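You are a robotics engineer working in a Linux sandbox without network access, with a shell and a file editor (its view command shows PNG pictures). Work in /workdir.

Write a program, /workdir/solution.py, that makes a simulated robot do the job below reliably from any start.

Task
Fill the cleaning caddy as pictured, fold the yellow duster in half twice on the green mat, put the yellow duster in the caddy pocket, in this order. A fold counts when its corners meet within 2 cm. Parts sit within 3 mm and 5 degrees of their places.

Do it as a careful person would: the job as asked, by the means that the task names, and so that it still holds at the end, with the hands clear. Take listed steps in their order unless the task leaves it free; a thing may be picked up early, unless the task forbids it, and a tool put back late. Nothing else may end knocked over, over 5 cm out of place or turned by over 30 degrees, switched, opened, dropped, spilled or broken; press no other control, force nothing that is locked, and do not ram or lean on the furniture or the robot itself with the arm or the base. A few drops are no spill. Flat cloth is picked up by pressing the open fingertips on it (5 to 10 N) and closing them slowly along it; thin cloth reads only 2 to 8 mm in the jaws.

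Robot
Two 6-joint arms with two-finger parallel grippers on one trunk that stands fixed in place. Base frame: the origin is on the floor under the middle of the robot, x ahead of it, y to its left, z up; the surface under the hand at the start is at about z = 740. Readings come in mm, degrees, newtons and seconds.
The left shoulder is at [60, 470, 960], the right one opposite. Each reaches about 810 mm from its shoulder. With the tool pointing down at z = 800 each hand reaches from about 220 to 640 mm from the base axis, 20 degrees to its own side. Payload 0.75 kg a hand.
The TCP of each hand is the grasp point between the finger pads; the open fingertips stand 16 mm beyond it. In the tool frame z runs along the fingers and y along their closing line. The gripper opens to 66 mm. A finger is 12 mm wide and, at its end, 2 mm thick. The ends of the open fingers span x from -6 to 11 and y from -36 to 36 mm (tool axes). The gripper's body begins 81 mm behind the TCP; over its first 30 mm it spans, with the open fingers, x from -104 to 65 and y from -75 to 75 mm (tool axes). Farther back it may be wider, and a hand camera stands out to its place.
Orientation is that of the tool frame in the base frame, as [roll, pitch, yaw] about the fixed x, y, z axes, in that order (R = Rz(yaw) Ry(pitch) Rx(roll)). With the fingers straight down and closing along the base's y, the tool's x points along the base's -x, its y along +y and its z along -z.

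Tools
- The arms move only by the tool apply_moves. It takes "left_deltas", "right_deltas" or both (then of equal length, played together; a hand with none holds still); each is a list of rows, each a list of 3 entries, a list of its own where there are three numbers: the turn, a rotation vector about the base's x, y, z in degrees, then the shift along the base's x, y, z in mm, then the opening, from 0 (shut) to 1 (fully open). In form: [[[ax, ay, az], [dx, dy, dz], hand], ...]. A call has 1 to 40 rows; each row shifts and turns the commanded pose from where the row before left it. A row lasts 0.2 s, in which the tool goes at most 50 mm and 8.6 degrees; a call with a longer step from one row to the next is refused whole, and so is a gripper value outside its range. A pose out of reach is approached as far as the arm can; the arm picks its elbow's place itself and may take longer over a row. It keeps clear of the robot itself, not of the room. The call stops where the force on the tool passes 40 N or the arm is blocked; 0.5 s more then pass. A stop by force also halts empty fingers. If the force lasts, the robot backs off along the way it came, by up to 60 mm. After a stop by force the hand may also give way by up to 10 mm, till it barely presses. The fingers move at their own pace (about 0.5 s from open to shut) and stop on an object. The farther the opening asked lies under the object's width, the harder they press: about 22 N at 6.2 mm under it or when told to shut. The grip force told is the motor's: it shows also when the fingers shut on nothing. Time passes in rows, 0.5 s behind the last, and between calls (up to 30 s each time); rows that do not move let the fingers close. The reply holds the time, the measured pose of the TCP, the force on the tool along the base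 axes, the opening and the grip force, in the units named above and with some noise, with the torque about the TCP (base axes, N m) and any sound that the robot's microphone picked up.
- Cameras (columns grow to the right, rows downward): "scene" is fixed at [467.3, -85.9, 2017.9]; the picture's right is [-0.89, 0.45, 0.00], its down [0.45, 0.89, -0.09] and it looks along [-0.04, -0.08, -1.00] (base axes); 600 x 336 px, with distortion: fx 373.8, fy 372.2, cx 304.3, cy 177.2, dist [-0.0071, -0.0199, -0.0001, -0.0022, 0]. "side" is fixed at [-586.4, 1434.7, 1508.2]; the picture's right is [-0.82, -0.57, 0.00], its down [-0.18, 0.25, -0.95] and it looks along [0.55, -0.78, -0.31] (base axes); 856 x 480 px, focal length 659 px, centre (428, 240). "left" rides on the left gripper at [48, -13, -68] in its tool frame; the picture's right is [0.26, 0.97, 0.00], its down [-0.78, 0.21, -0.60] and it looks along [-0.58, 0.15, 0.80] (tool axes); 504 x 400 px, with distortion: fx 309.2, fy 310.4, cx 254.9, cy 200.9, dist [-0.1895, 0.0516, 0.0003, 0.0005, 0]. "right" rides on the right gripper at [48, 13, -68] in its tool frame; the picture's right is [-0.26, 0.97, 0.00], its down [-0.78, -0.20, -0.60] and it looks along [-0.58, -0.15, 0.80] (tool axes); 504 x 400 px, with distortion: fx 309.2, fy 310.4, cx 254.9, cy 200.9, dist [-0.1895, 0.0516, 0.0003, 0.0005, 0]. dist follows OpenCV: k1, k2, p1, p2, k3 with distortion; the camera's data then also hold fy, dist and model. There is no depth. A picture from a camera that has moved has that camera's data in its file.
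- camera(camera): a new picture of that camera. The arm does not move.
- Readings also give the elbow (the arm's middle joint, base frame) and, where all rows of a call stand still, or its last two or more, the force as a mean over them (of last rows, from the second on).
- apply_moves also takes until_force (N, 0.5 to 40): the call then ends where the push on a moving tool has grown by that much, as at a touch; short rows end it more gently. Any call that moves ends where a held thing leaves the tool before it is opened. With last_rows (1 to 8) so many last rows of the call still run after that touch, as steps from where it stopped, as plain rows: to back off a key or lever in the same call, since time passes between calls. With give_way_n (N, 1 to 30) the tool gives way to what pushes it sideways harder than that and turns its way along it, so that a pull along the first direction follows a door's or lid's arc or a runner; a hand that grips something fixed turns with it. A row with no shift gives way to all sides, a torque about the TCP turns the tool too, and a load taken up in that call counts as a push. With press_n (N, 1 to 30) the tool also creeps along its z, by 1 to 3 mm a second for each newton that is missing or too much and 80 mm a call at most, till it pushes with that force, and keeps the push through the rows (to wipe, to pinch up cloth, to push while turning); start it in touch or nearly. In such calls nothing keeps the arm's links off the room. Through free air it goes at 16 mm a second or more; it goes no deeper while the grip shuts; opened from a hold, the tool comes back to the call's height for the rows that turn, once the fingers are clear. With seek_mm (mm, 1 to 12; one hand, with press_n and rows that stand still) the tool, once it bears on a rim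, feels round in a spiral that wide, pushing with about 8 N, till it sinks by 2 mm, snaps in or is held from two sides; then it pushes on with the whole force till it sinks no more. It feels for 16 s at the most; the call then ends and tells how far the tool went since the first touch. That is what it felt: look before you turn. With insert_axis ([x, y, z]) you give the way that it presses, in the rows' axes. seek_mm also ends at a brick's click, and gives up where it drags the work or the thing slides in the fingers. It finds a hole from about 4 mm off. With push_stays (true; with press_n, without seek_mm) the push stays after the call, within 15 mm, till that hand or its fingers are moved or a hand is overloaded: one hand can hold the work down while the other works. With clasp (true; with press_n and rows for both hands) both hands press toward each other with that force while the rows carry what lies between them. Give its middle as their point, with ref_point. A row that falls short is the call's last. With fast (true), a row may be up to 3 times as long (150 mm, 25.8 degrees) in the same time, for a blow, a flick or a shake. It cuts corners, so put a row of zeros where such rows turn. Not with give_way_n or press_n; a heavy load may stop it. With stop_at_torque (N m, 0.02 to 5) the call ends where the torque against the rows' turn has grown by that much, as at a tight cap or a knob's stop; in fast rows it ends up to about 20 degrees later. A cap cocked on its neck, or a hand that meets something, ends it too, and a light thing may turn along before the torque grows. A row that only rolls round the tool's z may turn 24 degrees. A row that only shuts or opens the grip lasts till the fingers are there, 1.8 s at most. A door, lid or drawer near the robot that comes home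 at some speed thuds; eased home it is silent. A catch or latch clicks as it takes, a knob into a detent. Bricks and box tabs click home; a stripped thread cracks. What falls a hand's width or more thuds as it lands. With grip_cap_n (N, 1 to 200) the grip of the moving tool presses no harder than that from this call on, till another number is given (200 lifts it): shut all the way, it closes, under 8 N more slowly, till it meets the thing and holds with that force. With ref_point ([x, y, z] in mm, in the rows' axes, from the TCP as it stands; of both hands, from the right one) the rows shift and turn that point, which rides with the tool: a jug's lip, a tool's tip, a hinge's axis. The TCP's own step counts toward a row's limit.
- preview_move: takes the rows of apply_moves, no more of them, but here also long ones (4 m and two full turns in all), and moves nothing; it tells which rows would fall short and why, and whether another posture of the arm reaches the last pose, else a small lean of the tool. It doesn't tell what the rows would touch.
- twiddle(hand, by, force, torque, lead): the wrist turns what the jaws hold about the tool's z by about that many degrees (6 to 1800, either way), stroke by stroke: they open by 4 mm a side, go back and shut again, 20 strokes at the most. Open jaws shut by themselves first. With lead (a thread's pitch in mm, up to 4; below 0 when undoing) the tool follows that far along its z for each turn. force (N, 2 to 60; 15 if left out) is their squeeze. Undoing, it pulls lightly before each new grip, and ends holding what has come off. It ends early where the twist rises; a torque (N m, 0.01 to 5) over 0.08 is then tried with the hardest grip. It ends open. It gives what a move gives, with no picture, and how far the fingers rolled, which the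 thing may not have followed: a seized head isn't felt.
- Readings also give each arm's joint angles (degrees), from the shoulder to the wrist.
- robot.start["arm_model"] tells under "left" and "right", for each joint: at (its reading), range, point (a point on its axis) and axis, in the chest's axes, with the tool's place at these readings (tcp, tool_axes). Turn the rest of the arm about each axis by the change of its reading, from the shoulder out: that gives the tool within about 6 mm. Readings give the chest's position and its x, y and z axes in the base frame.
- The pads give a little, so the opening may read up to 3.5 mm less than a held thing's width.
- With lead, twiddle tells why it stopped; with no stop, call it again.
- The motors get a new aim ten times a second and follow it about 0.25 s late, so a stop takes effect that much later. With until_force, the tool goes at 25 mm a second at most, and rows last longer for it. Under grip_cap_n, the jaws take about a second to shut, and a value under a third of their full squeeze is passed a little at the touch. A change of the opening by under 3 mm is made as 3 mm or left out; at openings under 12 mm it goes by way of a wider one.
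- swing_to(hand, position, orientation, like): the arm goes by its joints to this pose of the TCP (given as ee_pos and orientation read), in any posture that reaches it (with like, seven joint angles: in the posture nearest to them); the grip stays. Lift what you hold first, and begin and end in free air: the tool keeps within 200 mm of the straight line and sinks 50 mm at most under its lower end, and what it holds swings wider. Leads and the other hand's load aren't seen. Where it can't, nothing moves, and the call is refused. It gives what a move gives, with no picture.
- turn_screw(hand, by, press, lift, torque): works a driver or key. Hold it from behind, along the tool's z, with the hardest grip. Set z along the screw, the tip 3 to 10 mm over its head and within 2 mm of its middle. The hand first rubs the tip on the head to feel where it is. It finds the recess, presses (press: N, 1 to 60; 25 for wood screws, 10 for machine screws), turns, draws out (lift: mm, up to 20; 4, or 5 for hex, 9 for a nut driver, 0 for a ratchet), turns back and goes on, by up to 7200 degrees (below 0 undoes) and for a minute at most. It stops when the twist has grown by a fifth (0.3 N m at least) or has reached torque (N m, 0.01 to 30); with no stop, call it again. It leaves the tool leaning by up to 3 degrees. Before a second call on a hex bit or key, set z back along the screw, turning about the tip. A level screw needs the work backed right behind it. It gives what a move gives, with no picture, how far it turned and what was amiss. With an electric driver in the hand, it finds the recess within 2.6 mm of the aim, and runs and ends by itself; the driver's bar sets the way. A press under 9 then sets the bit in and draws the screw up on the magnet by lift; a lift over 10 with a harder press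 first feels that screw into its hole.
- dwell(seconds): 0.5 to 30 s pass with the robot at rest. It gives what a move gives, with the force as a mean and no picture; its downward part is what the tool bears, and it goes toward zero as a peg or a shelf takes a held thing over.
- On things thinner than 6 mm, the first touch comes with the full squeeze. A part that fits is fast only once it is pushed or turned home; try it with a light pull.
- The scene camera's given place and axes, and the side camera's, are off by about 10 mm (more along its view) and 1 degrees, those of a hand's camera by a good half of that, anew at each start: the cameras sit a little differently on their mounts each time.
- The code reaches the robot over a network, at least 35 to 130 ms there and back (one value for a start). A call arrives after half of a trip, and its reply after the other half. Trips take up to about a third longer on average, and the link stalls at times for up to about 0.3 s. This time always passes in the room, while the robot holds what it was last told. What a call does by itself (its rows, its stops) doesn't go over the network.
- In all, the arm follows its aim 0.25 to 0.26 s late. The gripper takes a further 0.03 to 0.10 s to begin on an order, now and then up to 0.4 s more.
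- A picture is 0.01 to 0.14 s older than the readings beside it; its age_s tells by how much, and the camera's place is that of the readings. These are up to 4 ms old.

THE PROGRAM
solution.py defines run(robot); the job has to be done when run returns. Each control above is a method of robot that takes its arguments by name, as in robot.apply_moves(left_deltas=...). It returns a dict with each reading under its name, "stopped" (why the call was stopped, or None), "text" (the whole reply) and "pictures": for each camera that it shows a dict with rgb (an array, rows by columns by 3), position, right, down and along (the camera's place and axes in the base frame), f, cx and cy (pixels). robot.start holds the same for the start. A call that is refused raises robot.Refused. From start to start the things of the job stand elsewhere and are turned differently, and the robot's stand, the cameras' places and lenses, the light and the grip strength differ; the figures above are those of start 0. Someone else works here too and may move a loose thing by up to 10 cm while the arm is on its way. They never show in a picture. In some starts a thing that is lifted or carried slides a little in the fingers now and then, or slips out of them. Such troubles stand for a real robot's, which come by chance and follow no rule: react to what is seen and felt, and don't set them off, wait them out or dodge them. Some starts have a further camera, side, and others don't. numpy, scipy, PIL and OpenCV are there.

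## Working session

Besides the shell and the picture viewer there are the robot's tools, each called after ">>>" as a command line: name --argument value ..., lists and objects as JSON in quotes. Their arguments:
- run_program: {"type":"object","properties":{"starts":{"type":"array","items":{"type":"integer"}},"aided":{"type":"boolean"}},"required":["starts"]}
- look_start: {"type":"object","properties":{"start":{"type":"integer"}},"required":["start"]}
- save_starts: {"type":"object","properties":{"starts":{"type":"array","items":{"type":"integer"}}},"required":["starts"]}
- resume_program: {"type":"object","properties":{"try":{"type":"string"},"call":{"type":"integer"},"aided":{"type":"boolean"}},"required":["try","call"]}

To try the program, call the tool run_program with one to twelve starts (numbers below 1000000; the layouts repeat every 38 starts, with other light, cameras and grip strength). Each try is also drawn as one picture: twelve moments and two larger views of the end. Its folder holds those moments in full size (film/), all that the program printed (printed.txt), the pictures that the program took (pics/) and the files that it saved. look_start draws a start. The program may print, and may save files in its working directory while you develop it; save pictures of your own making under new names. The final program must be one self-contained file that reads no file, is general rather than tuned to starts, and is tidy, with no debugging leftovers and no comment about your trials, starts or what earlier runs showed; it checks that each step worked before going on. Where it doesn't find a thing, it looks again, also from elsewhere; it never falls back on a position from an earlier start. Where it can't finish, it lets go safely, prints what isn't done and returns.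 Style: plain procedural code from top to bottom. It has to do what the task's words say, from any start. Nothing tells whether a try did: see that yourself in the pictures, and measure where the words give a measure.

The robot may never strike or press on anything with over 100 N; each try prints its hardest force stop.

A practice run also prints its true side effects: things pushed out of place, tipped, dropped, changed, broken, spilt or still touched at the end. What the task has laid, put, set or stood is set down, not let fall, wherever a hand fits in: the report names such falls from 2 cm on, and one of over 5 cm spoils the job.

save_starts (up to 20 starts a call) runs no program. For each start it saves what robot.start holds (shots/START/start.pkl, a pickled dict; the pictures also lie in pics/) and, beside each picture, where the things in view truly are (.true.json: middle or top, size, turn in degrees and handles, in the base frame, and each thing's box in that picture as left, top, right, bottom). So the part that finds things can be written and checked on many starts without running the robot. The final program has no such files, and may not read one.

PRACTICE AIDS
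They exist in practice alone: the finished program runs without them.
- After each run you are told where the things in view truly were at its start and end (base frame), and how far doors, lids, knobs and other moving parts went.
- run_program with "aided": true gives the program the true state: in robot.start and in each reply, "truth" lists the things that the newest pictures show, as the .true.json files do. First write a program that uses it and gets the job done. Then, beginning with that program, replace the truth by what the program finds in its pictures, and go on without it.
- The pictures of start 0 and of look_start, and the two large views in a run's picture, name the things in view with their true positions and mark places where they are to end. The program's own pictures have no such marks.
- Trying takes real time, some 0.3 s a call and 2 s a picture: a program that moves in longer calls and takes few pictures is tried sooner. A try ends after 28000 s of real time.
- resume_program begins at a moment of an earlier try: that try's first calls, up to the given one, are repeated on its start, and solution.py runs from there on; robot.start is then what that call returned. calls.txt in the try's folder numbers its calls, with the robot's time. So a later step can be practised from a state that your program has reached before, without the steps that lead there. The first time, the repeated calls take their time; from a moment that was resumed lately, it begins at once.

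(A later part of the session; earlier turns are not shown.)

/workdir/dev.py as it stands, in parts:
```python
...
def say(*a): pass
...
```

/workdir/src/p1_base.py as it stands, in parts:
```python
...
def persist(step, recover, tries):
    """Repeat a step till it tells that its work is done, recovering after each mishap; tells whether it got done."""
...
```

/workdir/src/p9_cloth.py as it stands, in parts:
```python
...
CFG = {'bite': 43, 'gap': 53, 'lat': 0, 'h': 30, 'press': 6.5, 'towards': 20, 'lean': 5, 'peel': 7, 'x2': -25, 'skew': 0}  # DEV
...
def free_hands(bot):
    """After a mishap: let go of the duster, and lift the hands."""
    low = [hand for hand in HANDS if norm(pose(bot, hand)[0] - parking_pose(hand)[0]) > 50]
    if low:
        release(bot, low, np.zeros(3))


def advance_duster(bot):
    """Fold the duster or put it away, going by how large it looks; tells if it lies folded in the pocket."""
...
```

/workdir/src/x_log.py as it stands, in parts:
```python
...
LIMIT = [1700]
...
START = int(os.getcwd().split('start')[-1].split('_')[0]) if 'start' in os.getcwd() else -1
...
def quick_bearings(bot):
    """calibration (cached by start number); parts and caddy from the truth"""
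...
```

```bash
cd /workdir && ls && wc -l src/*.py && cat src/p9_cloth.py
```

```text
__pycache__
an2.py
b1.py
b2.py
b3.py
b4.py
build.sh
cad.py
cadgeo.pkl
dev.py
e0.py
e1.py
e10.py
e11.py
e12.py
e13.py
e14.py
e15.py
e16.py
e17.py
e18.py
e19.py
e2.py
e20.py
e21.py
e22.py
e23.py
e24.py
e25.py
e26.py
e3.py
e30.py
e31.py
e32.py
e33.py
e34.py
e35.py
e36.py
e37.py
e38.py
e39.py
e4.py
e5.py
e6.py
e7.py
e8.py
e9.py
ed.py
errfit.py
head.py
kin.py
mkhold.py
mont.py
pics
plot.py
poses0.pkl
poses41.pkl
poses49.pkl
poses66.pkl
poses97.pkl
runs
sheet.py
shots
solution.py
src
src_bak_ctx10
src_bak_ctx11
src_bak_ctx6
src_bak_ctx7
src_bak_ctx8
src_bak_ctx9
start0
t1.py
t_31.py
t_all.py
t_ap.py
t_b.py
t_bias.py
t_bl.py
t_bx.py
t_c.py
t_c2.py
t_cad.py
t_cad2.py
t_cal.py
t_cal2.py
t_ck.py
t_cl.py
t_col.py
t_col2.py
t_ctl.py
t_d.py
t_dr.py
t_drift.py
t_dry.py
t_ds.py
t_e.py
t_el.py
t_ev.py
t_f.py
t_far.py
t_fe.py
t_fs.py
t_g.py
t_hand.py
t_hold.py
t_hv.py
t_in.py
t_j.py
t_k.py
t_k.sh
t_l.sh
t_lead.py
t_leaf.py
t_lip.py
t_ls.py
t_m.py
t_model.py
t_mv.py
t_new.py
t_off.py
t_p3.py
t_part.py
t_pk.py
t_pl2.py
t_pl3.py
t_pl4.py
t_plan.py
t_prof.py
t_prof2.py
t_prof3.py
t_q.py
t_r.py
t_r1s.py
t_r2.py
t_r2s.py
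t_r3.py
t_r3s.py
t_reach.py
t_rl.py
t_room.py
t_s.py
t_sd.py
t_set.py
t_sp.py
t_tip.py
t_top.py
t_tr.py
t_two.py
t_two2.py
t_u.py
t_u2.py
t_v.py
t_v2.py
t_v3.py
t_v4.py
t_v5.py
t_x.py
t_z.py
v
vis.py
x_cloth.py
   373 src/p1_base.py
   131 src/p2_calib.py
   138 src/p3_room.py
   269 src/p4_parts.py
    81 src/p5_caddy.py
   123 src/p6_plan.py
   212 src/p7_find.py
   372 src/p8_handle.py
   368 src/p9_cloth.py
   158 src/x_log.py
  2225 total


# ---------------------------------------------------------------- handling the duster

JOINT_GIVE = np.array([.45, .28, .2, .2, .1, .2])  # degrees for each N m
PRESS, PINCH_GAP, SLACK = 6.5, 41., 4.
DUSTER_HALF = 141.
CFG = {'bite': 43, 'gap': 53, 'lat': 0, 'h': 30, 'press': 6.5, 'towards': 20, 'lean': 5, 'peel': 7, 'x2': -25, 'skew': 0}  # DEV
# The folded duster: the opening with which it is pinched, and how far it then hangs down.
EDGE_GAP, HANGING = 53., 102.


def cloth_in_view(bot):
    """A level grid of points over the table, and at which of them the scene camera sees the duster's yellow."""
    grid, view = ground((150, -750), (900, 400), 1., MAT_TOP + 3), look(bot, 'scene')
    rgb = sample(view['rgb'], project(view, grid))
    red, blue = ratios(rgb)
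    yellow = (red > .97) & (blue < .47) & (rgb[..., 0] > 60)
    yellow &= rgb[..., 0] - rgb[..., 2] > .42 * np.percentile(np.r_[rgb[yellow, 0], 0], 70)
    mask = cv2.morphologyEx(np.uint8(yellow), cv2.MORPH_OPEN, np.ones((3, 3)))
    return grid, cv2.morphologyEx(mask, cv2.MORPH_CLOSE, np.ones((15, 15)))


def corners_of(outline):
    """The near left, near right, far right and far left corners of an outline."""
    angle = wrap(cv2.minAreaRect(np.float32(outline[:, :2]))[2], 90)
    reaches = [outline @ rot_z(angle + diagonal)[:, 0] for diagonal in (135, 225, 315, 45)]
    return np.array([outline[reach > reach.max() - 1.5].mean(0) for reach in reaches])


def see_duster(bot):
    """Note the duster's outline, corners and size, and the directions away from the robot and to the left along its edges."""
    park(bot, HANDS, obstacles(bot))
    grid, mask = cloth_in_view(bot)
    contour = max(cv2.findContours(mask, cv2.RETR_EXTERNAL, cv2.CHAIN_APPROX_NONE)[0], key=cv2.contourArea, default=[])
    if len(contour) < 200:
        raise Trouble('the duster cannot be found')
    outline = grid[contour[:, 0, 1], contour[:, 0, 0]]
    corners = corners_of(outline)
    left = unit(corners[0] - corners[1] + corners[3] - corners[2])
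    bot['duster'] = {'mask': mask, 'outline': outline, 'corners': corners, 'left': left, 'away': np.cross(left, UP),
                     'sides': norm(corners - np.roll(corners, 1, 0)), 'area': cv2.contourArea(contour)}
    say('seen', bot['duster']['sides'].round().astype(int), '%.3f' % (bot['duster']['area'] / 282 ** 2))  # DEV
    return bot['duster']


def fingertip(R):
    """The middle between the fingertips' lowest points, in the tool frame."""
    return np.multiply.outer(2.5 + 6 * np.clip(-4 * R[..., 2, 0], -1, 1), [1, 0, 0]) + [0, 0, 16]


def pose_at(station):
    """The tool's pose at a station: the fingertips' point, the heading along which they close, the lean that way, tilt and roll."""
    towards, lean, tilt, roll = station.T[3:]
    R = rot_z(towards) @ rot_y(lean) @ tool_frame(-90, tilt, roll)
    return station[..., :3] - np.einsum('...ij,...j', R, fingertip(R)), R


def courses(hand, ways, upright):
    """Costs and stations, cheapest first, of taking a hand through these (point, heading, lean, leeway).

    Each course has one roll and one tilt; so many first stations stay upright."""
    holds = np.array([(tilt, roll) for roll in (0, 180) for tilt in range(-54, 55, 3)])
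    total, stations, rolls = np.abs(holds[:, 0]) / 10, [], []
    for k, (point, towards, lean, leeway) in enumerate(ways):
        changes = np.arange(-leeway, leeway + 1, 5)
        options = np.array([[(*point, towards, lean + change, tilt * (k >= upright), roll) for change in changes]
                            for tilt, roll in holds])
        q = inverse(hand, *pose_at(options.reshape(-1, 7))).reshape(len(holds), -1, 6)
        room = np.minimum(q - JOINT_LOW, JOINT_HIGH - q).min(-1)
        costs = np.abs(changes) / 15 + 20 / np.maximum(room, 1) + (q[..., 5] / 120) ** 2 + (q[..., 3] / 70) ** 2
        costs[room < 3] = np.inf
        best = np.arange(len(holds)), costs.argmin(1)
        total += costs[best] / len(ways)
        stations.append(options[best])
        rolls.append(q[best][:, 5])
    total[np.abs(np.diff(rolls, axis=0)).max(0) > 150] = np.inf
    return [(total[i], np.array(stations)[:, i]) for i in np.argsort(total) if total[i] < np.inf]


def room_between(left, right):
    """How far apart the two hands stay at their stations."""
    left, right = ([p + np.concatenate([finger_points(40), BODY[hand]]) @ R.T for p, R in zip(*pose_at(stations))]
                   for hand, stations in zip(HANDS, (left, right)))
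    return min(cKDTree(a).query(b)[0].min() for a, b in zip(left, right))


def plan_stations(bot, ways, gap, upright=0):
    """The cost of taking one or both hands along their ways, clear of things and of each other, and the stations for it."""
    solids, options = obstacles(bot), {hand: courses(hand, ways[hand], upright) for hand in ways}

    @cache
    def tightness(hand, i):
        poses = enumerate(zip(*pose_at(options[hand][i][1])))
        free = min(clearance(hand, p + 12 * UP, R, 15 if k else gap, solids) for k, (p, R) in poses)
        return 10 / free if free > 3 else np.inf

    best = (np.inf, None)
    for choice in sorted(product(*(range(len(found)) for found in options.values())),
                         key=lambda choice: sum(options[hand][i][0] for hand, i in zip(ways, choice))):
        total = sum(options[hand][i][0] for hand, i in zip(ways, choice))
        if total >= best[0]:
            break
        plan = {hand: options[hand][i][1] for hand, i in zip(ways, choice)}
        total += sum(tightness(hand, i) for hand, i in zip(ways, choice))
        if len(plan) == 2 and total < best[0]:
            room = room_between(plan['left'], plan['right'])
            total += max(0, 60 - room) / 15 if room > 25 else np.inf
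        if total < best[0]:
            best = (total, plan)
    return best


def lead(bot, plan, part=slice(None), pace=8.):
    """Lead one or both hands, in step, along a rounded line through a part of their stations; after a stop, go on once."""
    stations = np.stack([plan[hand][part] for hand in plan], 1)
    for _ in range(3):
        cuts = np.stack([.75 * stations[:-1] + .25 * stations[1:], .25 * stations[:-1] + .75 * stations[1:]], 1)
        stations = np.concatenate([stations[:1], *cuts, stations[-1:]])
    lengths = np.r_[0, np.cumsum(norm(np.diff(stations[..., :4], axis=0)).max(1))]
    along = np.r_[steps(int(lengths[-1] / pace) + 1), 1, 1] * lengths[-1]
    paths = {hand: inverse(hand, *pose_at(np.array([np.interp(along, lengths, column) for column in stations[:, i].T]).T))
             for i, hand in enumerate(plan)}
    try:
        follow(bot, paths)
    except Trouble as trouble:
        say('lead stopped', trouble)  # DEV
        if min(bot[hand]['gap'] for hand in plan) < 1:
            raise
        reached = np.argmin(sum(norm(paths[hand] - joints(bot, hand)) for hand in plan))
        follow(bot, {hand: paths[hand][reached:] for hand in plan})


def pressing_aim(bot, hand, p, R, force):
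    """The command with which a hand at this pose bears straight down with a force."""
    q = reading_for(hand, p, R, bot[hand]['errors'])
    heights = [compose(forward(hand, q + step), (fingertip(R), R))[0][2] for step in np.vstack([np.eye(6), np.zeros(6)]) / 100]
    torques = force * np.degrees(heights[6] - np.array(heights[:6])) / 10
    leads = friction_leads(q)
    return q + np.where(np.arange(6) == 1, leads[1], leads.mean(0)) + JOINT_GIVE * torques


def hover(bot, plan, gap):
    """Bring the open fingertips just over their first stations, and check that the duster has stayed in its place."""
    tools = {hand: pose_at(plan[hand][0]) for hand in plan}
    for hand, (p, R) in tools.items():
        travel(bot, hand, raised(hand, p, R, p[2] + 40), obstacles(bot), gap=gap)
    follow(bot, {hand: line(hand, pose(bot, hand), (p + 5 * UP, R), 8) for hand, (p, R) in tools.items()})
    stray = np.sum(cloth_in_view(bot)[1] > cv2.dilate(bot['duster']['mask'], np.ones((13, 13))))
    say('stray', stray)  # DEV
    if stray > 500:
        raise Trouble('the duster is not where it was')


def pinch(bot, plan, openings, press, drift=np.zeros(7)):
    """Press the fingertips on the cloth at their first stations and close them by steps, while these change by a drift."""
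    for hand in plan:
        p, R = pose_at(plan[hand][0])
        settle(bot, hand, p + 5 * UP, R, 1.5)
    gap, openings = openings[0], np.r_[[openings[0]] * 5, openings, [0] * 4]
    forces = press * np.r_[0, .3, .6, [1] * (len(openings) - 5), .4, 0]
    for _ in range(4):
        aims = {hand: [pressing_aim(bot, hand, *pose_at(plan[hand][0] + drift * (1 - opening / gap)), force)
                       for opening, force in zip(openings, forces)] for hand in plan}
        try:
            play(bot, aims, {hand: openings / FULL_OPENING for hand in plan})
            break
        except Trouble as trouble:
            say('pinch stopped', trouble)  # DEV
            if 'left the tool' not in str(trouble):
                raise
        openings = np.minimum(openings, min(bot[hand]['gap'] for hand in plan))
    say('gaps', *[bot[h]['gap'] for h in plan])  # DEV
    for hand in plan:
        plan[hand][0] += drift


def check_pinch(bot, hand, layers):
    """A pleat of each layer adds to the opening."""
    if not .2 + 1.1 * layers < bot[hand]['gap'] < 12:
        raise Trouble(f'the {hand} hand has not got hold of the duster')


def draping(end, towards, leans):
    """The ways of a hand that trails hanging cloth along a heading and lays it down, till it is over a point."""
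    return [(end - rot_z(towards)[:, 0] * back + up * UP, towards, leans[0] + (leans[1] - leans[0]) * share, leeway)
            for back, up, share, leeway in ((196, 150, 0, 15), (176, 120, 0, 15), (112, 104, .2, 20),
                                            (52, 60, .8, 30), (12, 14, 1, 30), (0, 11, 1, 30))]


def release(bot, hands, away):
    follow(bot, {hand: [joints(bot, hand)] * 2 for hand in hands}, {hand: [.25, .4] for hand in hands})
    poses = {hand: pose(bot, hand) for hand in hands}
    follow(bot, {hand: line(hand, (p, R), raised(hand, p + 15 * away, R, p[2] + 70), 8) for hand, (p, R) in poses.items()})


def edge_point(outline, near, inward, inset):
    """The point so far inside an outline, on the line through a point near its edge."""
    beside = outline[np.abs((outline - near) @ np.cross(UP, inward)) < 6]
    return near + inward * (np.min((beside - near) @ inward) + inset)


def plan_halving(bot, points, across, crease, towards, slack, leans):
    """Stations for lifting the duster at two points till it hangs doubled, and laying it down with its crease at a place."""
    middle = (points['left'] + points['right']) / 2
    reins = {hand: at_height(p - middle, 0) - slack / 2 * unit(p - middle) for hand, p in points.items()}
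    lifted = middle + 145 * UP
    for shift, swing in ((0, 0), (-20, 0), (20, 15), (-20, -15)):
        laying = draping(crease + [shift, 0, 0], towards + swing, leans)
        turning = [(lifted + (laying[0][0] - lifted) * share, across + (towards + swing - across) * share, 0, 30)
                   for share in (0, .25, .5, .75)]
        ways = {hand: [(p, across, 0, 0)] + [(point + rot_z(ahead - across) @ reins[hand], ahead, *leaning)
                                             for point, ahead, *leaning in turning + laying] for hand, p in points.items()}
        cost, plan = plan_stations(bot, ways, PINCH_GAP)
        if plan:
            say('plan %.1f room %.0f' % (cost, room_between(plan['left'], plan['right'])), *[plan[h][-1, 5:] for h in HANDS], *[plan[h][:, 4].astype(int) for h in HANDS])  # DEV
            return plan
    raise DeadEnd('the duster lies out of the reach of both hands')


def halve(bot, plan, layers):
    pinch(bot, plan, np.linspace(PINCH_GAP, 14, 8), PRESS)
    for hand in HANDS:
        check_pinch(bot, hand, layers[hand])
    lead(bot, plan, slice(6), 9)
    lead(bot, plan, slice(5, None), 7)
    release(bot, HANDS, rot_z(plan['left'][-1, 3])[:, 0])


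def fold_once(bot, duster):
    """Fold the duster so that its far half, whose edge bulges, lies underneath and shows as a lip."""
    middle, (x, y, _) = at_height(duster['corners'].mean(0), CLOTH_TOP), bot['mat']
    points = {hand: middle - SENSE[hand] * duster['left'] * (DUSTER_HALF - 9) for hand in HANDS}
    crease = np.array([max(430, x - 40), max(-125, np.clip(-80, y - 45, y + 29)), MAT_TOP])
    plan = plan_halving(bot, points, heading(duster['away']), crease, -5, SLACK, (45, 25))
    hover(bot, plan, PINCH_GAP)
    halve(bot, plan, {'left': 1, 'right': 1})
    say('R1', fold_report(bot))  # DEV


def fold_again(bot, duster):
    """Fold the doubled duster: one hand pinches both layers at the lip, the other one the top layer near the crease."""
    away, (x, y, _) = duster['away'], bot['mat']
    lip = at_height(edge_point(duster['outline'], duster['corners'][:2].mean(0), away, 12), MAT_TOP + 2)
    points = {'left': lip, 'right': at_height(edge_point(duster['outline'], lip, -away, 30), MAT_TOP + 4)}
    crease = np.array([max(410, x + CFG['x2']), np.clip(-100, y - 65, y + 110), MAT_TOP])
    plan = plan_halving(bot, points, heading(duster['left']), crease, CFG['towards'], 0, (50, 25))
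    hover(bot, plan, PINCH_GAP)
    # The top layer's edge shows as a dark line; the fingertips have to come down just short of it.
    view, strip = look(bot, 'left'), ground((-6, -12), (11, 13), .5, 0)
    green = sample(view['rgb'][..., 1], project(view, lip + strip @ rot_z(heading(away)).T))
    short = strip[green.mean(1).argmin(), 0, 0] - 3
    say('edge', short)  # DEV
    plan['left'][:, :3] -= short * rot_z(plan['left'][:, 3])[..., 1]
    halve(bot, plan, {'left': 2, 'right': 1})


def over_parts(bot, point):
    """A point, raised till the folded duster that hangs from it is clear of the parts."""
    tops = [p + R[:, 2] * height_of(PARTS[name]) for name, (p, R) in bot['parts'].items()]
    return at_height(point, max([point[2]] + [top[2] + HANGING + 25 - norm((top - point)[:2]) for top in tops]))


def plan_pocketing(bot, held, outward, lean):
    """Stations for pinching the folded duster's open edge, carrying it hanging and laying it along a side of the pocket."""
    pocket, across, best = bot['caddy'][0] + bot['caddy'][1] @ POCKET, heading(outward) - CFG['skew'], (np.inf, None)
    lifted, h = held - outward * 60 + (HANGING + 35) * UP, CFG['h']
    lifting = [(held + rot_z(across)[:, 0] * CFG['gap'] / 2, across, lean, 0), (held - outward * 25 + 70 * UP, across, 0, 30), (lifted, across, 0, 30)]
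    for askew in (0, -8, 8):
        for quarter in (0, 90, 180, 270):
            swing = wrap(heading(bot['caddy'][1][:, 0]) + quarter + askew - heading(outward))
            along = rot_z(swing) @ outward
            laying = [(pocket + along * ahead + up * UP, across + swing, slant, 35) for ahead, up, slant in
                      ((-75, 162, 0), (-75, 120, 0), (-68, 88, 10), (-36, 78, 15), (2, max(42, h + 15), 20), (20 - h / 3, h + 7, 25), (30 - h / 3, h, 25))]
            carrying = [(over_parts(bot, lifted + (laying[0][0] - lifted) * share), across + swing * share, 0, 35)
                        for share in (.2, .4, .6, .8)]
            cost, plan = plan_stations(bot, {'right': lifting + carrying + laying}, EDGE_GAP, 2)
            best = min(best, (cost + abs(swing) / 90, plan), key=lambda option: option[0])
        if best[1]:
            say('plan3 %.1f' % best[0], best[1]['right'][-1, 3:].round())  # DEV
            return best[1]
    raise DeadEnd('the pocket is out of reach')


def drop_edge(bot, outward):
    """Open the right hand so that its outer finger leaves the pleated edge room to unfold."""
    p, R = pose(bot, 'right')
    follow(bot, {'right': [inverse('right', p + outward * aside, R) for aside in (8, 12, 12)]}, {'right': [.9]})
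    look(bot, 'right')  # DEV
    move(bot, 'right', *raised('right', p + outward * 12, R, p[2] + 70), 8)


def put_in_pocket(bot, duster):
    """Carry the folded duster by all four layers at the middle of its near edge, so that they stay together."""
    outward = -duster['away']
    held = at_height(edge_point(duster['outline'], duster['corners'][:2].mean(0) + (CFG['lat'] - .25 * CFG['skew']) * duster['left'], -outward, CFG['bite']), MAT_TOP + 3)
    plan = plan_pocketing(bot, held, outward, CFG['lean'])
    gap = CFG['gap']
    hover(bot, plan, gap)
    pinch(bot, plan, np.linspace(gap, 14, 8), CFG['press'], np.r_[held - plan['right'][0, :3], 0, CFG['peel'], 0, 0])
    check_pinch(bot, 'right', 2)
    lead(bot, plan, slice(2))
    view = look(bot, 'right')
    under = sample(view['rgb'], project(view, at_height(held, MAT_TOP) + ground((-15, -45), (6, 46), 2., 0) @ rot_z(heading(outward)).T))
    say('under %.2f' % is_mat(under).mean(), (true_corners(bot)[:, 2] - 742).round() if TRUTH else '')  # DEV
    if is_mat(under).mean() < .03:
        lead(bot, {'right': plan['right'][1::-1] + np.r_[6 * UP - 10 * outward, 0, 0, 0, 0]})
        drop_edge(bot, outward)
        raise Trouble("the duster's lowest layer was not caught")
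    lead(bot, plan, slice(1, 8), 10)
    look(bot, 'right')  # DEV
    say('hang', (true_corners(bot)[:, 2] - tip_of(bot, 'right')[2]).round() if TRUTH else '', bot['right']['gap'])  # DEV
    lead(bot, plan, slice(7, None), 7)
    drop_edge(bot, rot_z(plan['right'][-1, 3])[:, 0])
    say('R3', corner_report(bot))  # DEV


def overhang(bot, points):
    """How far the outermost of these points lies beyond the pocket's walls; below 0 if all are inside."""
    p, R = bot['caddy']
    return np.abs((points - p) @ R - POCKET)[..., :2].max() - POCKET_HALF


def free_hands(bot):
    """After a mishap: let go of the duster, and lift the hands."""
    low = [hand for hand in HANDS if norm(pose(bot, hand)[0] - parking_pose(hand)[0]) > 50]
    if low:
        release(bot, low, np.zeros(3))


def advance_duster(bot):
    """Fold the duster or put it away, going by how large it looks; tells if it lies folded in the pocket."""
    duster = see_duster(bot)
    layers = 4 * DUSTER_HALF ** 2 / duster['area']
    say('R', corner_report(bot), 'overhang %.0f' % overhang(bot, duster['outline']))  # DEV
    if overhang(bot, duster['outline'].mean(0)) < 0:
        if layers < 2.7 or overhang(bot, duster['outline']) > 10:
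            raise DeadEnd('the duster does not lie neatly in the pocket')
        return True
    TAG[0] = 'yellow duster %d' % (1 if layers < 1.4 else 2 if layers < 2.7 else 3)  # DEV
    (fold_once if layers < 1.4 else fold_again if layers < 2.7 else put_in_pocket)(bot, duster)
    return False


# ---------------------------------------------------------------- the job

def rest(bot):
    """Leave both hands empty and parked."""
    empty_hands(bot)
    park(bot, HANDS, obstacles(bot) + unexplored(bot))
    return True


def run(robot):
    bot = wake(robot)
    BOT.append(bot)  # DEV
    if not persist(lambda: get_bearings(bot), lambda: None, 3):
        print('Not done: the caddy is not filled, and the duster is neither folded nor put away.')
        return
    fill_caddy(bot)
    missing = [name for name in PARTS if name not in bot['filled']]
    if missing:
        print(f'Not done: the caddy lacks the {", the ".join(missing)}; the duster is neither folded nor put away.')
    elif persist(lambda: advance_duster(bot), lambda: free_hands(bot), 10):
        print('Done: the caddy is filled, and the duster lies folded in its pocket.')
    else:
        print('Not done: the duster does not lie folded in the pocket.')
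    persist(lambda: rest(bot), lambda: None, 3)
```

```bash
cd /workdir && cat e39.py && cat build.sh && cat t_k.sh && cat src/x_log.py
```

```text
def experiment(bot):
    LIMIT[0] = 400
    k = STARTS.index(START) % 4
    CFG.update([dict(lean=3.5), dict(press=4), dict(skew=20, bite=41), dict(skew=30, lean=4, bite=39, gap=55)][k])
    quick_bearings(bot)
    say('cfg', k)
    persist(lambda: advance_duster(bot), lambda: free_hands(bot), 4)


STARTS = [168, 155, 162, 154, 170, 175, 2, 1, 7, 19, 22, 9]
#!/bin/bash
# build.sh eN.py : experiment build;  build.sh : final build
cd /workdir
if [ -n "$1" ]; then cat src/p*.py src/x_log.py "$@" > solution.py; else cat src/p*.py > solution.py; fi
python3 -m py_compile solution.py && wc -l solution.py
./t_l.sh $1 | sed 's/gaps [0-9.]* [0-9.]*;R1[^;]*;//; s/edge[^;]*;//; s/gaps [0-9.]* [0-9.]*;R /R /; s/stopped in row [0-9]* ([a-z]* hand): the force[^;]*;/FORCE/g; s/stopped in row[^;]*;/;/g; s/; the commanded pose is now the measured one//g; s/ the commanded pose is now the measured one//g' | cut -c1-330
for d in runs/$1_*; do echo -n "${d#*start}:$(grep -h overhang $d/say.txt | tail -1 | sed 's/.*overhang//')  "; done; echo


# ---- development harness (not part of the final program)
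import pickle, traceback, time
LOG = []
TRUTH = {}
LIMIT = [1700]
np.set_printoptions(precision=1, suppress=True, linewidth=200)


class Spy:
    def __init__(self, robot):
        self.robot, self.start, self.Refused, self.clock, self.n = robot, robot.start, robot.Refused, 0, 0
        TRUTH.update({t['name']: t for t in robot.start.get('truth', [])})

    def __getattr__(self, name):
        def call(**kw):
            if self.clock > LIMIT[0]:
                raise SystemError('time cap')
            r = getattr(self.robot, name)(**kw)
            self.n += 1
            for t in r.get('truth', []):
                o = TRUTH.get(t['name'])
                if o and 'centre' in t and t['name'] in (*PARTS, 'cleaning caddy', 'yellow duster') and BOT and t['name'] not in TAG[0]:
                    if norm(np.subtract(t['centre'], o['centre'])) > 4:
                        say('!! MOVED', t['name'], o['centre'], t['centre'], t.get('tilt'), 'during', name, TAG[0])
            TRUTH.update({t['name']: t for t in r.get('truth', [])})
            self.clock = r.get('clock', self.clock)
            e = dict(call=name, n=self.n, kw=kw, reply={k: v for k, v in r.items() if k != 'text'}, clock=self.clock, tag=TAG[0])
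            if BOT:
                e['bot'] = {h: {k: np.copy(v) for k, v in BOT[0][h].items() if k in ('aim', 'errors', 'gap', 'lead')} for h in HANDS}
                e['mat'] = BOT[0].get('mat')
                e['state'] = pickle.dumps({k: v for k, v in BOT[0].items() if k not in ('robot', 'ground')})
            LOG.append(e)
            return r
        return call


TAG, BOT, OFFSET = [''], [], [0]
import os
START = int(os.getcwd().split('start')[-1].split('_')[0]) if 'start' in os.getcwd() else -1


def say(*a):
    with open('say.txt', 'a') as f:
        print('[%d %.0fs]' % (BOT[0]['robot'].n, BOT[0]['robot'].clock), *a, file=f)


real_run = run


def run(robot):
    try:
        if 'experiment' in globals():
            BOT.append(wake(Spy(robot)))
            experiment(BOT[0])
        else:
            real_run(Spy(robot))
    except Exception:
        say(traceback.format_exc())
        print(traceback.format_exc()[-100:])
    finally:
        pickle.dump({k: v for k, v in BOT[0].items() if k != 'robot'}, open('bot.pkl', 'wb'))
        pickle.dump(LOG, open('log.pkl', 'wb'))


def truth_off(bot, name, p):
    if name not in TRUTH or 'green mat' not in TRUTH:
        return ''
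    c = at_height(bot['mat'], 0) + rot_z(bot['mat'][2]) @ (np.array(TRUTH[name]['centre'], float) - at_height(TRUTH['green mat']['top'], 0))
    return 'TRUTH %s tilt %s' % (np.round((p - c)[:2], 1), TRUTH[name].get('tilt'))


def truth_of(name):
    t = TRUTH.get(name)
    return t and (t['centre'], t.get('tilt'), 'caddy', TRUTH['cleaning caddy']['centre'])


def load_state(bot, run, call):
    entry = [e for e in pickle.load(open(f'/workdir/runs/{run}/log.pkl', 'rb')) if e['n'] == call][0]
    old = pickle.load(open(f'/workdir/runs/{run}/bot.pkl', 'rb'))
    bot.update(pickle.loads(entry['state']))
    if 'ground' in old:
        bot['ground'] = old['ground']
    note_readings(bot, bot['robot'].start)
    bot['robot'].n = call


def cal_point(bot, c):
    return at_height(bot['mat'], 0) + rot_z(bot['mat'][2]) @ (np.array(c, float) - at_height(TRUTH['green mat']['top'], 0))


def true_corners(bot):
    return np.array([cal_point(bot, c) for c in TRUTH['yellow duster']['own_corners']])


def quick_bearings(bot):
    """calibration (cached by start number); parts and caddy from the truth"""
    import glob
    bot.update({'leaflet': behind_mat(np.array([400., 0, 0])), 'parts': {}, 'filled': [], 'last seen': {}})
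    park(bot, HANDS, unexplored(bot))
    scene = look(bot, 'scene')
    old = [pickle.load(open(f, 'rb')) for f in sorted(glob.glob(f'/workdir/runs/*_start{START}/bot.pkl')) if f.split('/')[3] >= '015']
    old = [o for o in old if 'ground' in o]
    if old:
        for k in ('mat', 'gains', 'scene', 'leaflet', 'ground'):
            bot[k] = old[0][k]
        for h in HANDS:
            bot[h]['errors'] = old[0][h]['errors']
    else:
        bot['mat'] = find_mat([scene])
        bot['leaflet'], views = behind_mat(bot['mat']), []
        TAG[0] = 'mat'
        for hand in HANDS:
            target = at_height(bot['mat'], MAT_TOP) + [-30, -SENSE[hand] * 50, 0]
            for p, R in most_varied(hand, viewpoints(hand, target, (300, 460), unexplored(bot), .75), 10):
                views.append(look_from(bot, hand, p, R, unexplored(bot)))
            park(bot, [hand], unexplored(bot))
        balance_colours(bot, views + [scene])
        calibrate(bot, views, bot['mat'])
        align_scene_camera(bot, scene)
        find_ground(bot, scene)
        bot['leaflet'] = fit_leaflet(views + [scene], fit_leaflet([scene], behind_mat(bot['mat'])))
    k = TRUTH['cleaning caddy']
    bot['caddy'] = (cal_point(bot, k['centre']) + [0, 0, 13], rot_z(k['yaw'] + bot['mat'][2]))
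    bot['parts'] = {n: (at_height(cal_point(bot, TRUTH[n]['centre']), TRUTH[n]['foot_top_z'][0]), rot_z(TRUTH[n]['yaw'] * ('size' in PARTS[n])))
                    for n in PARTS if n in TRUTH}


def tip_of(bot, hand):
    p, R = pose(bot, hand)
    return p + R @ fingertip(R)


def tell(bot, what):
    C = true_corners(bot)
    f = lambda a: '(' + ' '.join('%.0f' % x for x in a) + ')'
    say(what, *[f(c) for c in C], 'top %.0f open %.2f' % (TRUTH['yellow duster']['top_z'], TRUTH['yellow duster']['lies_open']),
        *[h[0] + f(tip_of(bot, h)) + ' g%.1f F%.0f' % (bot[h]['gap'], bot[h]['force'][2]) for h in HANDS if tip_of(bot, h)[2] < 950])


def corner_report(bot):
    if 'yellow duster' not in TRUTH or 'green mat' not in TRUTH:
        return ''
    T = true_corners(bot)
    out = unit(at_height(T.mean(0) - cal_point(bot, TRUTH['yellow duster']['centre']), 0))
    D = (T[[3, 2, 1]] - T[0]) @ rot_z(heading(out) + 45)
    worst = max(norm(a - b) for a in T for b in T)
    pairs = 'pairs %.0f %.0f' % (norm(T[0] - T[3]), norm(T[1] - T[2]))
    return pairs if worst > 200 else '%s %s z%.0f max %.0f' % (D[:, 0].round().astype(int), -D[:, 1].round().astype(int), T[:, 2].max(), worst)


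def fold_report(bot):
    if not TRUTH:
        return ''
    T = true_corners(bot)
    F = rot_z(heading(T[0] - T[1]) - 90)
    return '%s %s' % (((T[3] - T[0]) @ F)[:2].round().astype(int), ((T[2] - T[1]) @ F)[:2].round().astype(int))
```

```bash
cd /workdir && cat > e40.py <<'EOF'


def experiment(bot):
    LIMIT[0] = 400
    k = STARTS.index(START) % 4
    CFG.update([dict(press=4), dict(press=4, lean=6, bite=47, gap=57), dict(press=5, bite=46, gap=54), dict(press=3, lean=6)][k])
    quick_bearings(bot)
    say('cfg', k)
    persist(lambda: advance_duster(bot), lambda: free_hands(bot), 4)


STARTS = [168, 155, 162, 154, 170, 175, 2, 1, 7, 19, 22, 9]
EOF
./build.sh e40.py; cat t_all.py; (python3 t_all.py "pass" "fold_again" > /tmp/all.txt 2>&1 &)
```

```text
2237 solution.py
from dev import *
import dev, time
from multiprocessing import Pool
class Stop(Exception): pass
def _hover(*a): raise Stop
OUT=[]
dev.hover=_hover; dev.say=lambda *a: OUT.append(' '.join(str(x) for x in a)[:int(34)])
exec(sys.argv[1])
def duster_at(c):
    c=np.c_[np.array(c,float),np.full(4,745.)]
    outline=np.concatenate([np.linspace(c[i],c[(i+1)%4],150) for i in range(4)])
    left=unit(c[0]-c[1]+c[3]-c[2])
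    return dict(corners=c,outline=outline,left=left,away=np.cross(left,UP))
def one(s):
    _,T=shot(s); bot=fakebot(); x,y=T['green mat']['top'][:2]; bot['mat']=np.array([x,y,0.]); bot['leaflet']=behind_mat(bot['mat'])
    k=T['cleaning caddy']; bot['caddy']=(np.array(k['centre'])+[0,0,13],rot_z(k['yaw'])); bot['parts']={n:seat(bot['caddy'],n) for n in PARTS}
    for h in HANDS: bot[h]['holds']=None
    OUT.clear(); c1=np.array([max(430,x-40),max(-125,np.clip(-80,y-45,y+29))]); c2=np.array([max(410,x+CFG['x2']),np.clip(-100,y-65,y+110)])
    D=[np.array(T['yellow duster']['own_corners'])[:,:2], c1+[(-110,151),(-134,-125),(-4,-142),(24,130)], c2+np.array([(-126,54),(-129,-81),(2,-71),(9,56)])@rot_z(CFG['towards'])[:2,:2].T]
    for f,c in zip((fold_once,fold_again,put_in_pocket),D):
        if f.__name__ not in DO: continue
        t=time.time()
        try: f(bot,duster_at(c))
        except Stop: pass
        except Trouble as e: OUT.append('XXXXXXXX')
    return f'{s} {x:.0f} {y:.0f} '+' | '.join(OUT)
DO=sys.argv[2]
with Pool(8) as p: print('\n'.join(p.map(one,range(38))))
```

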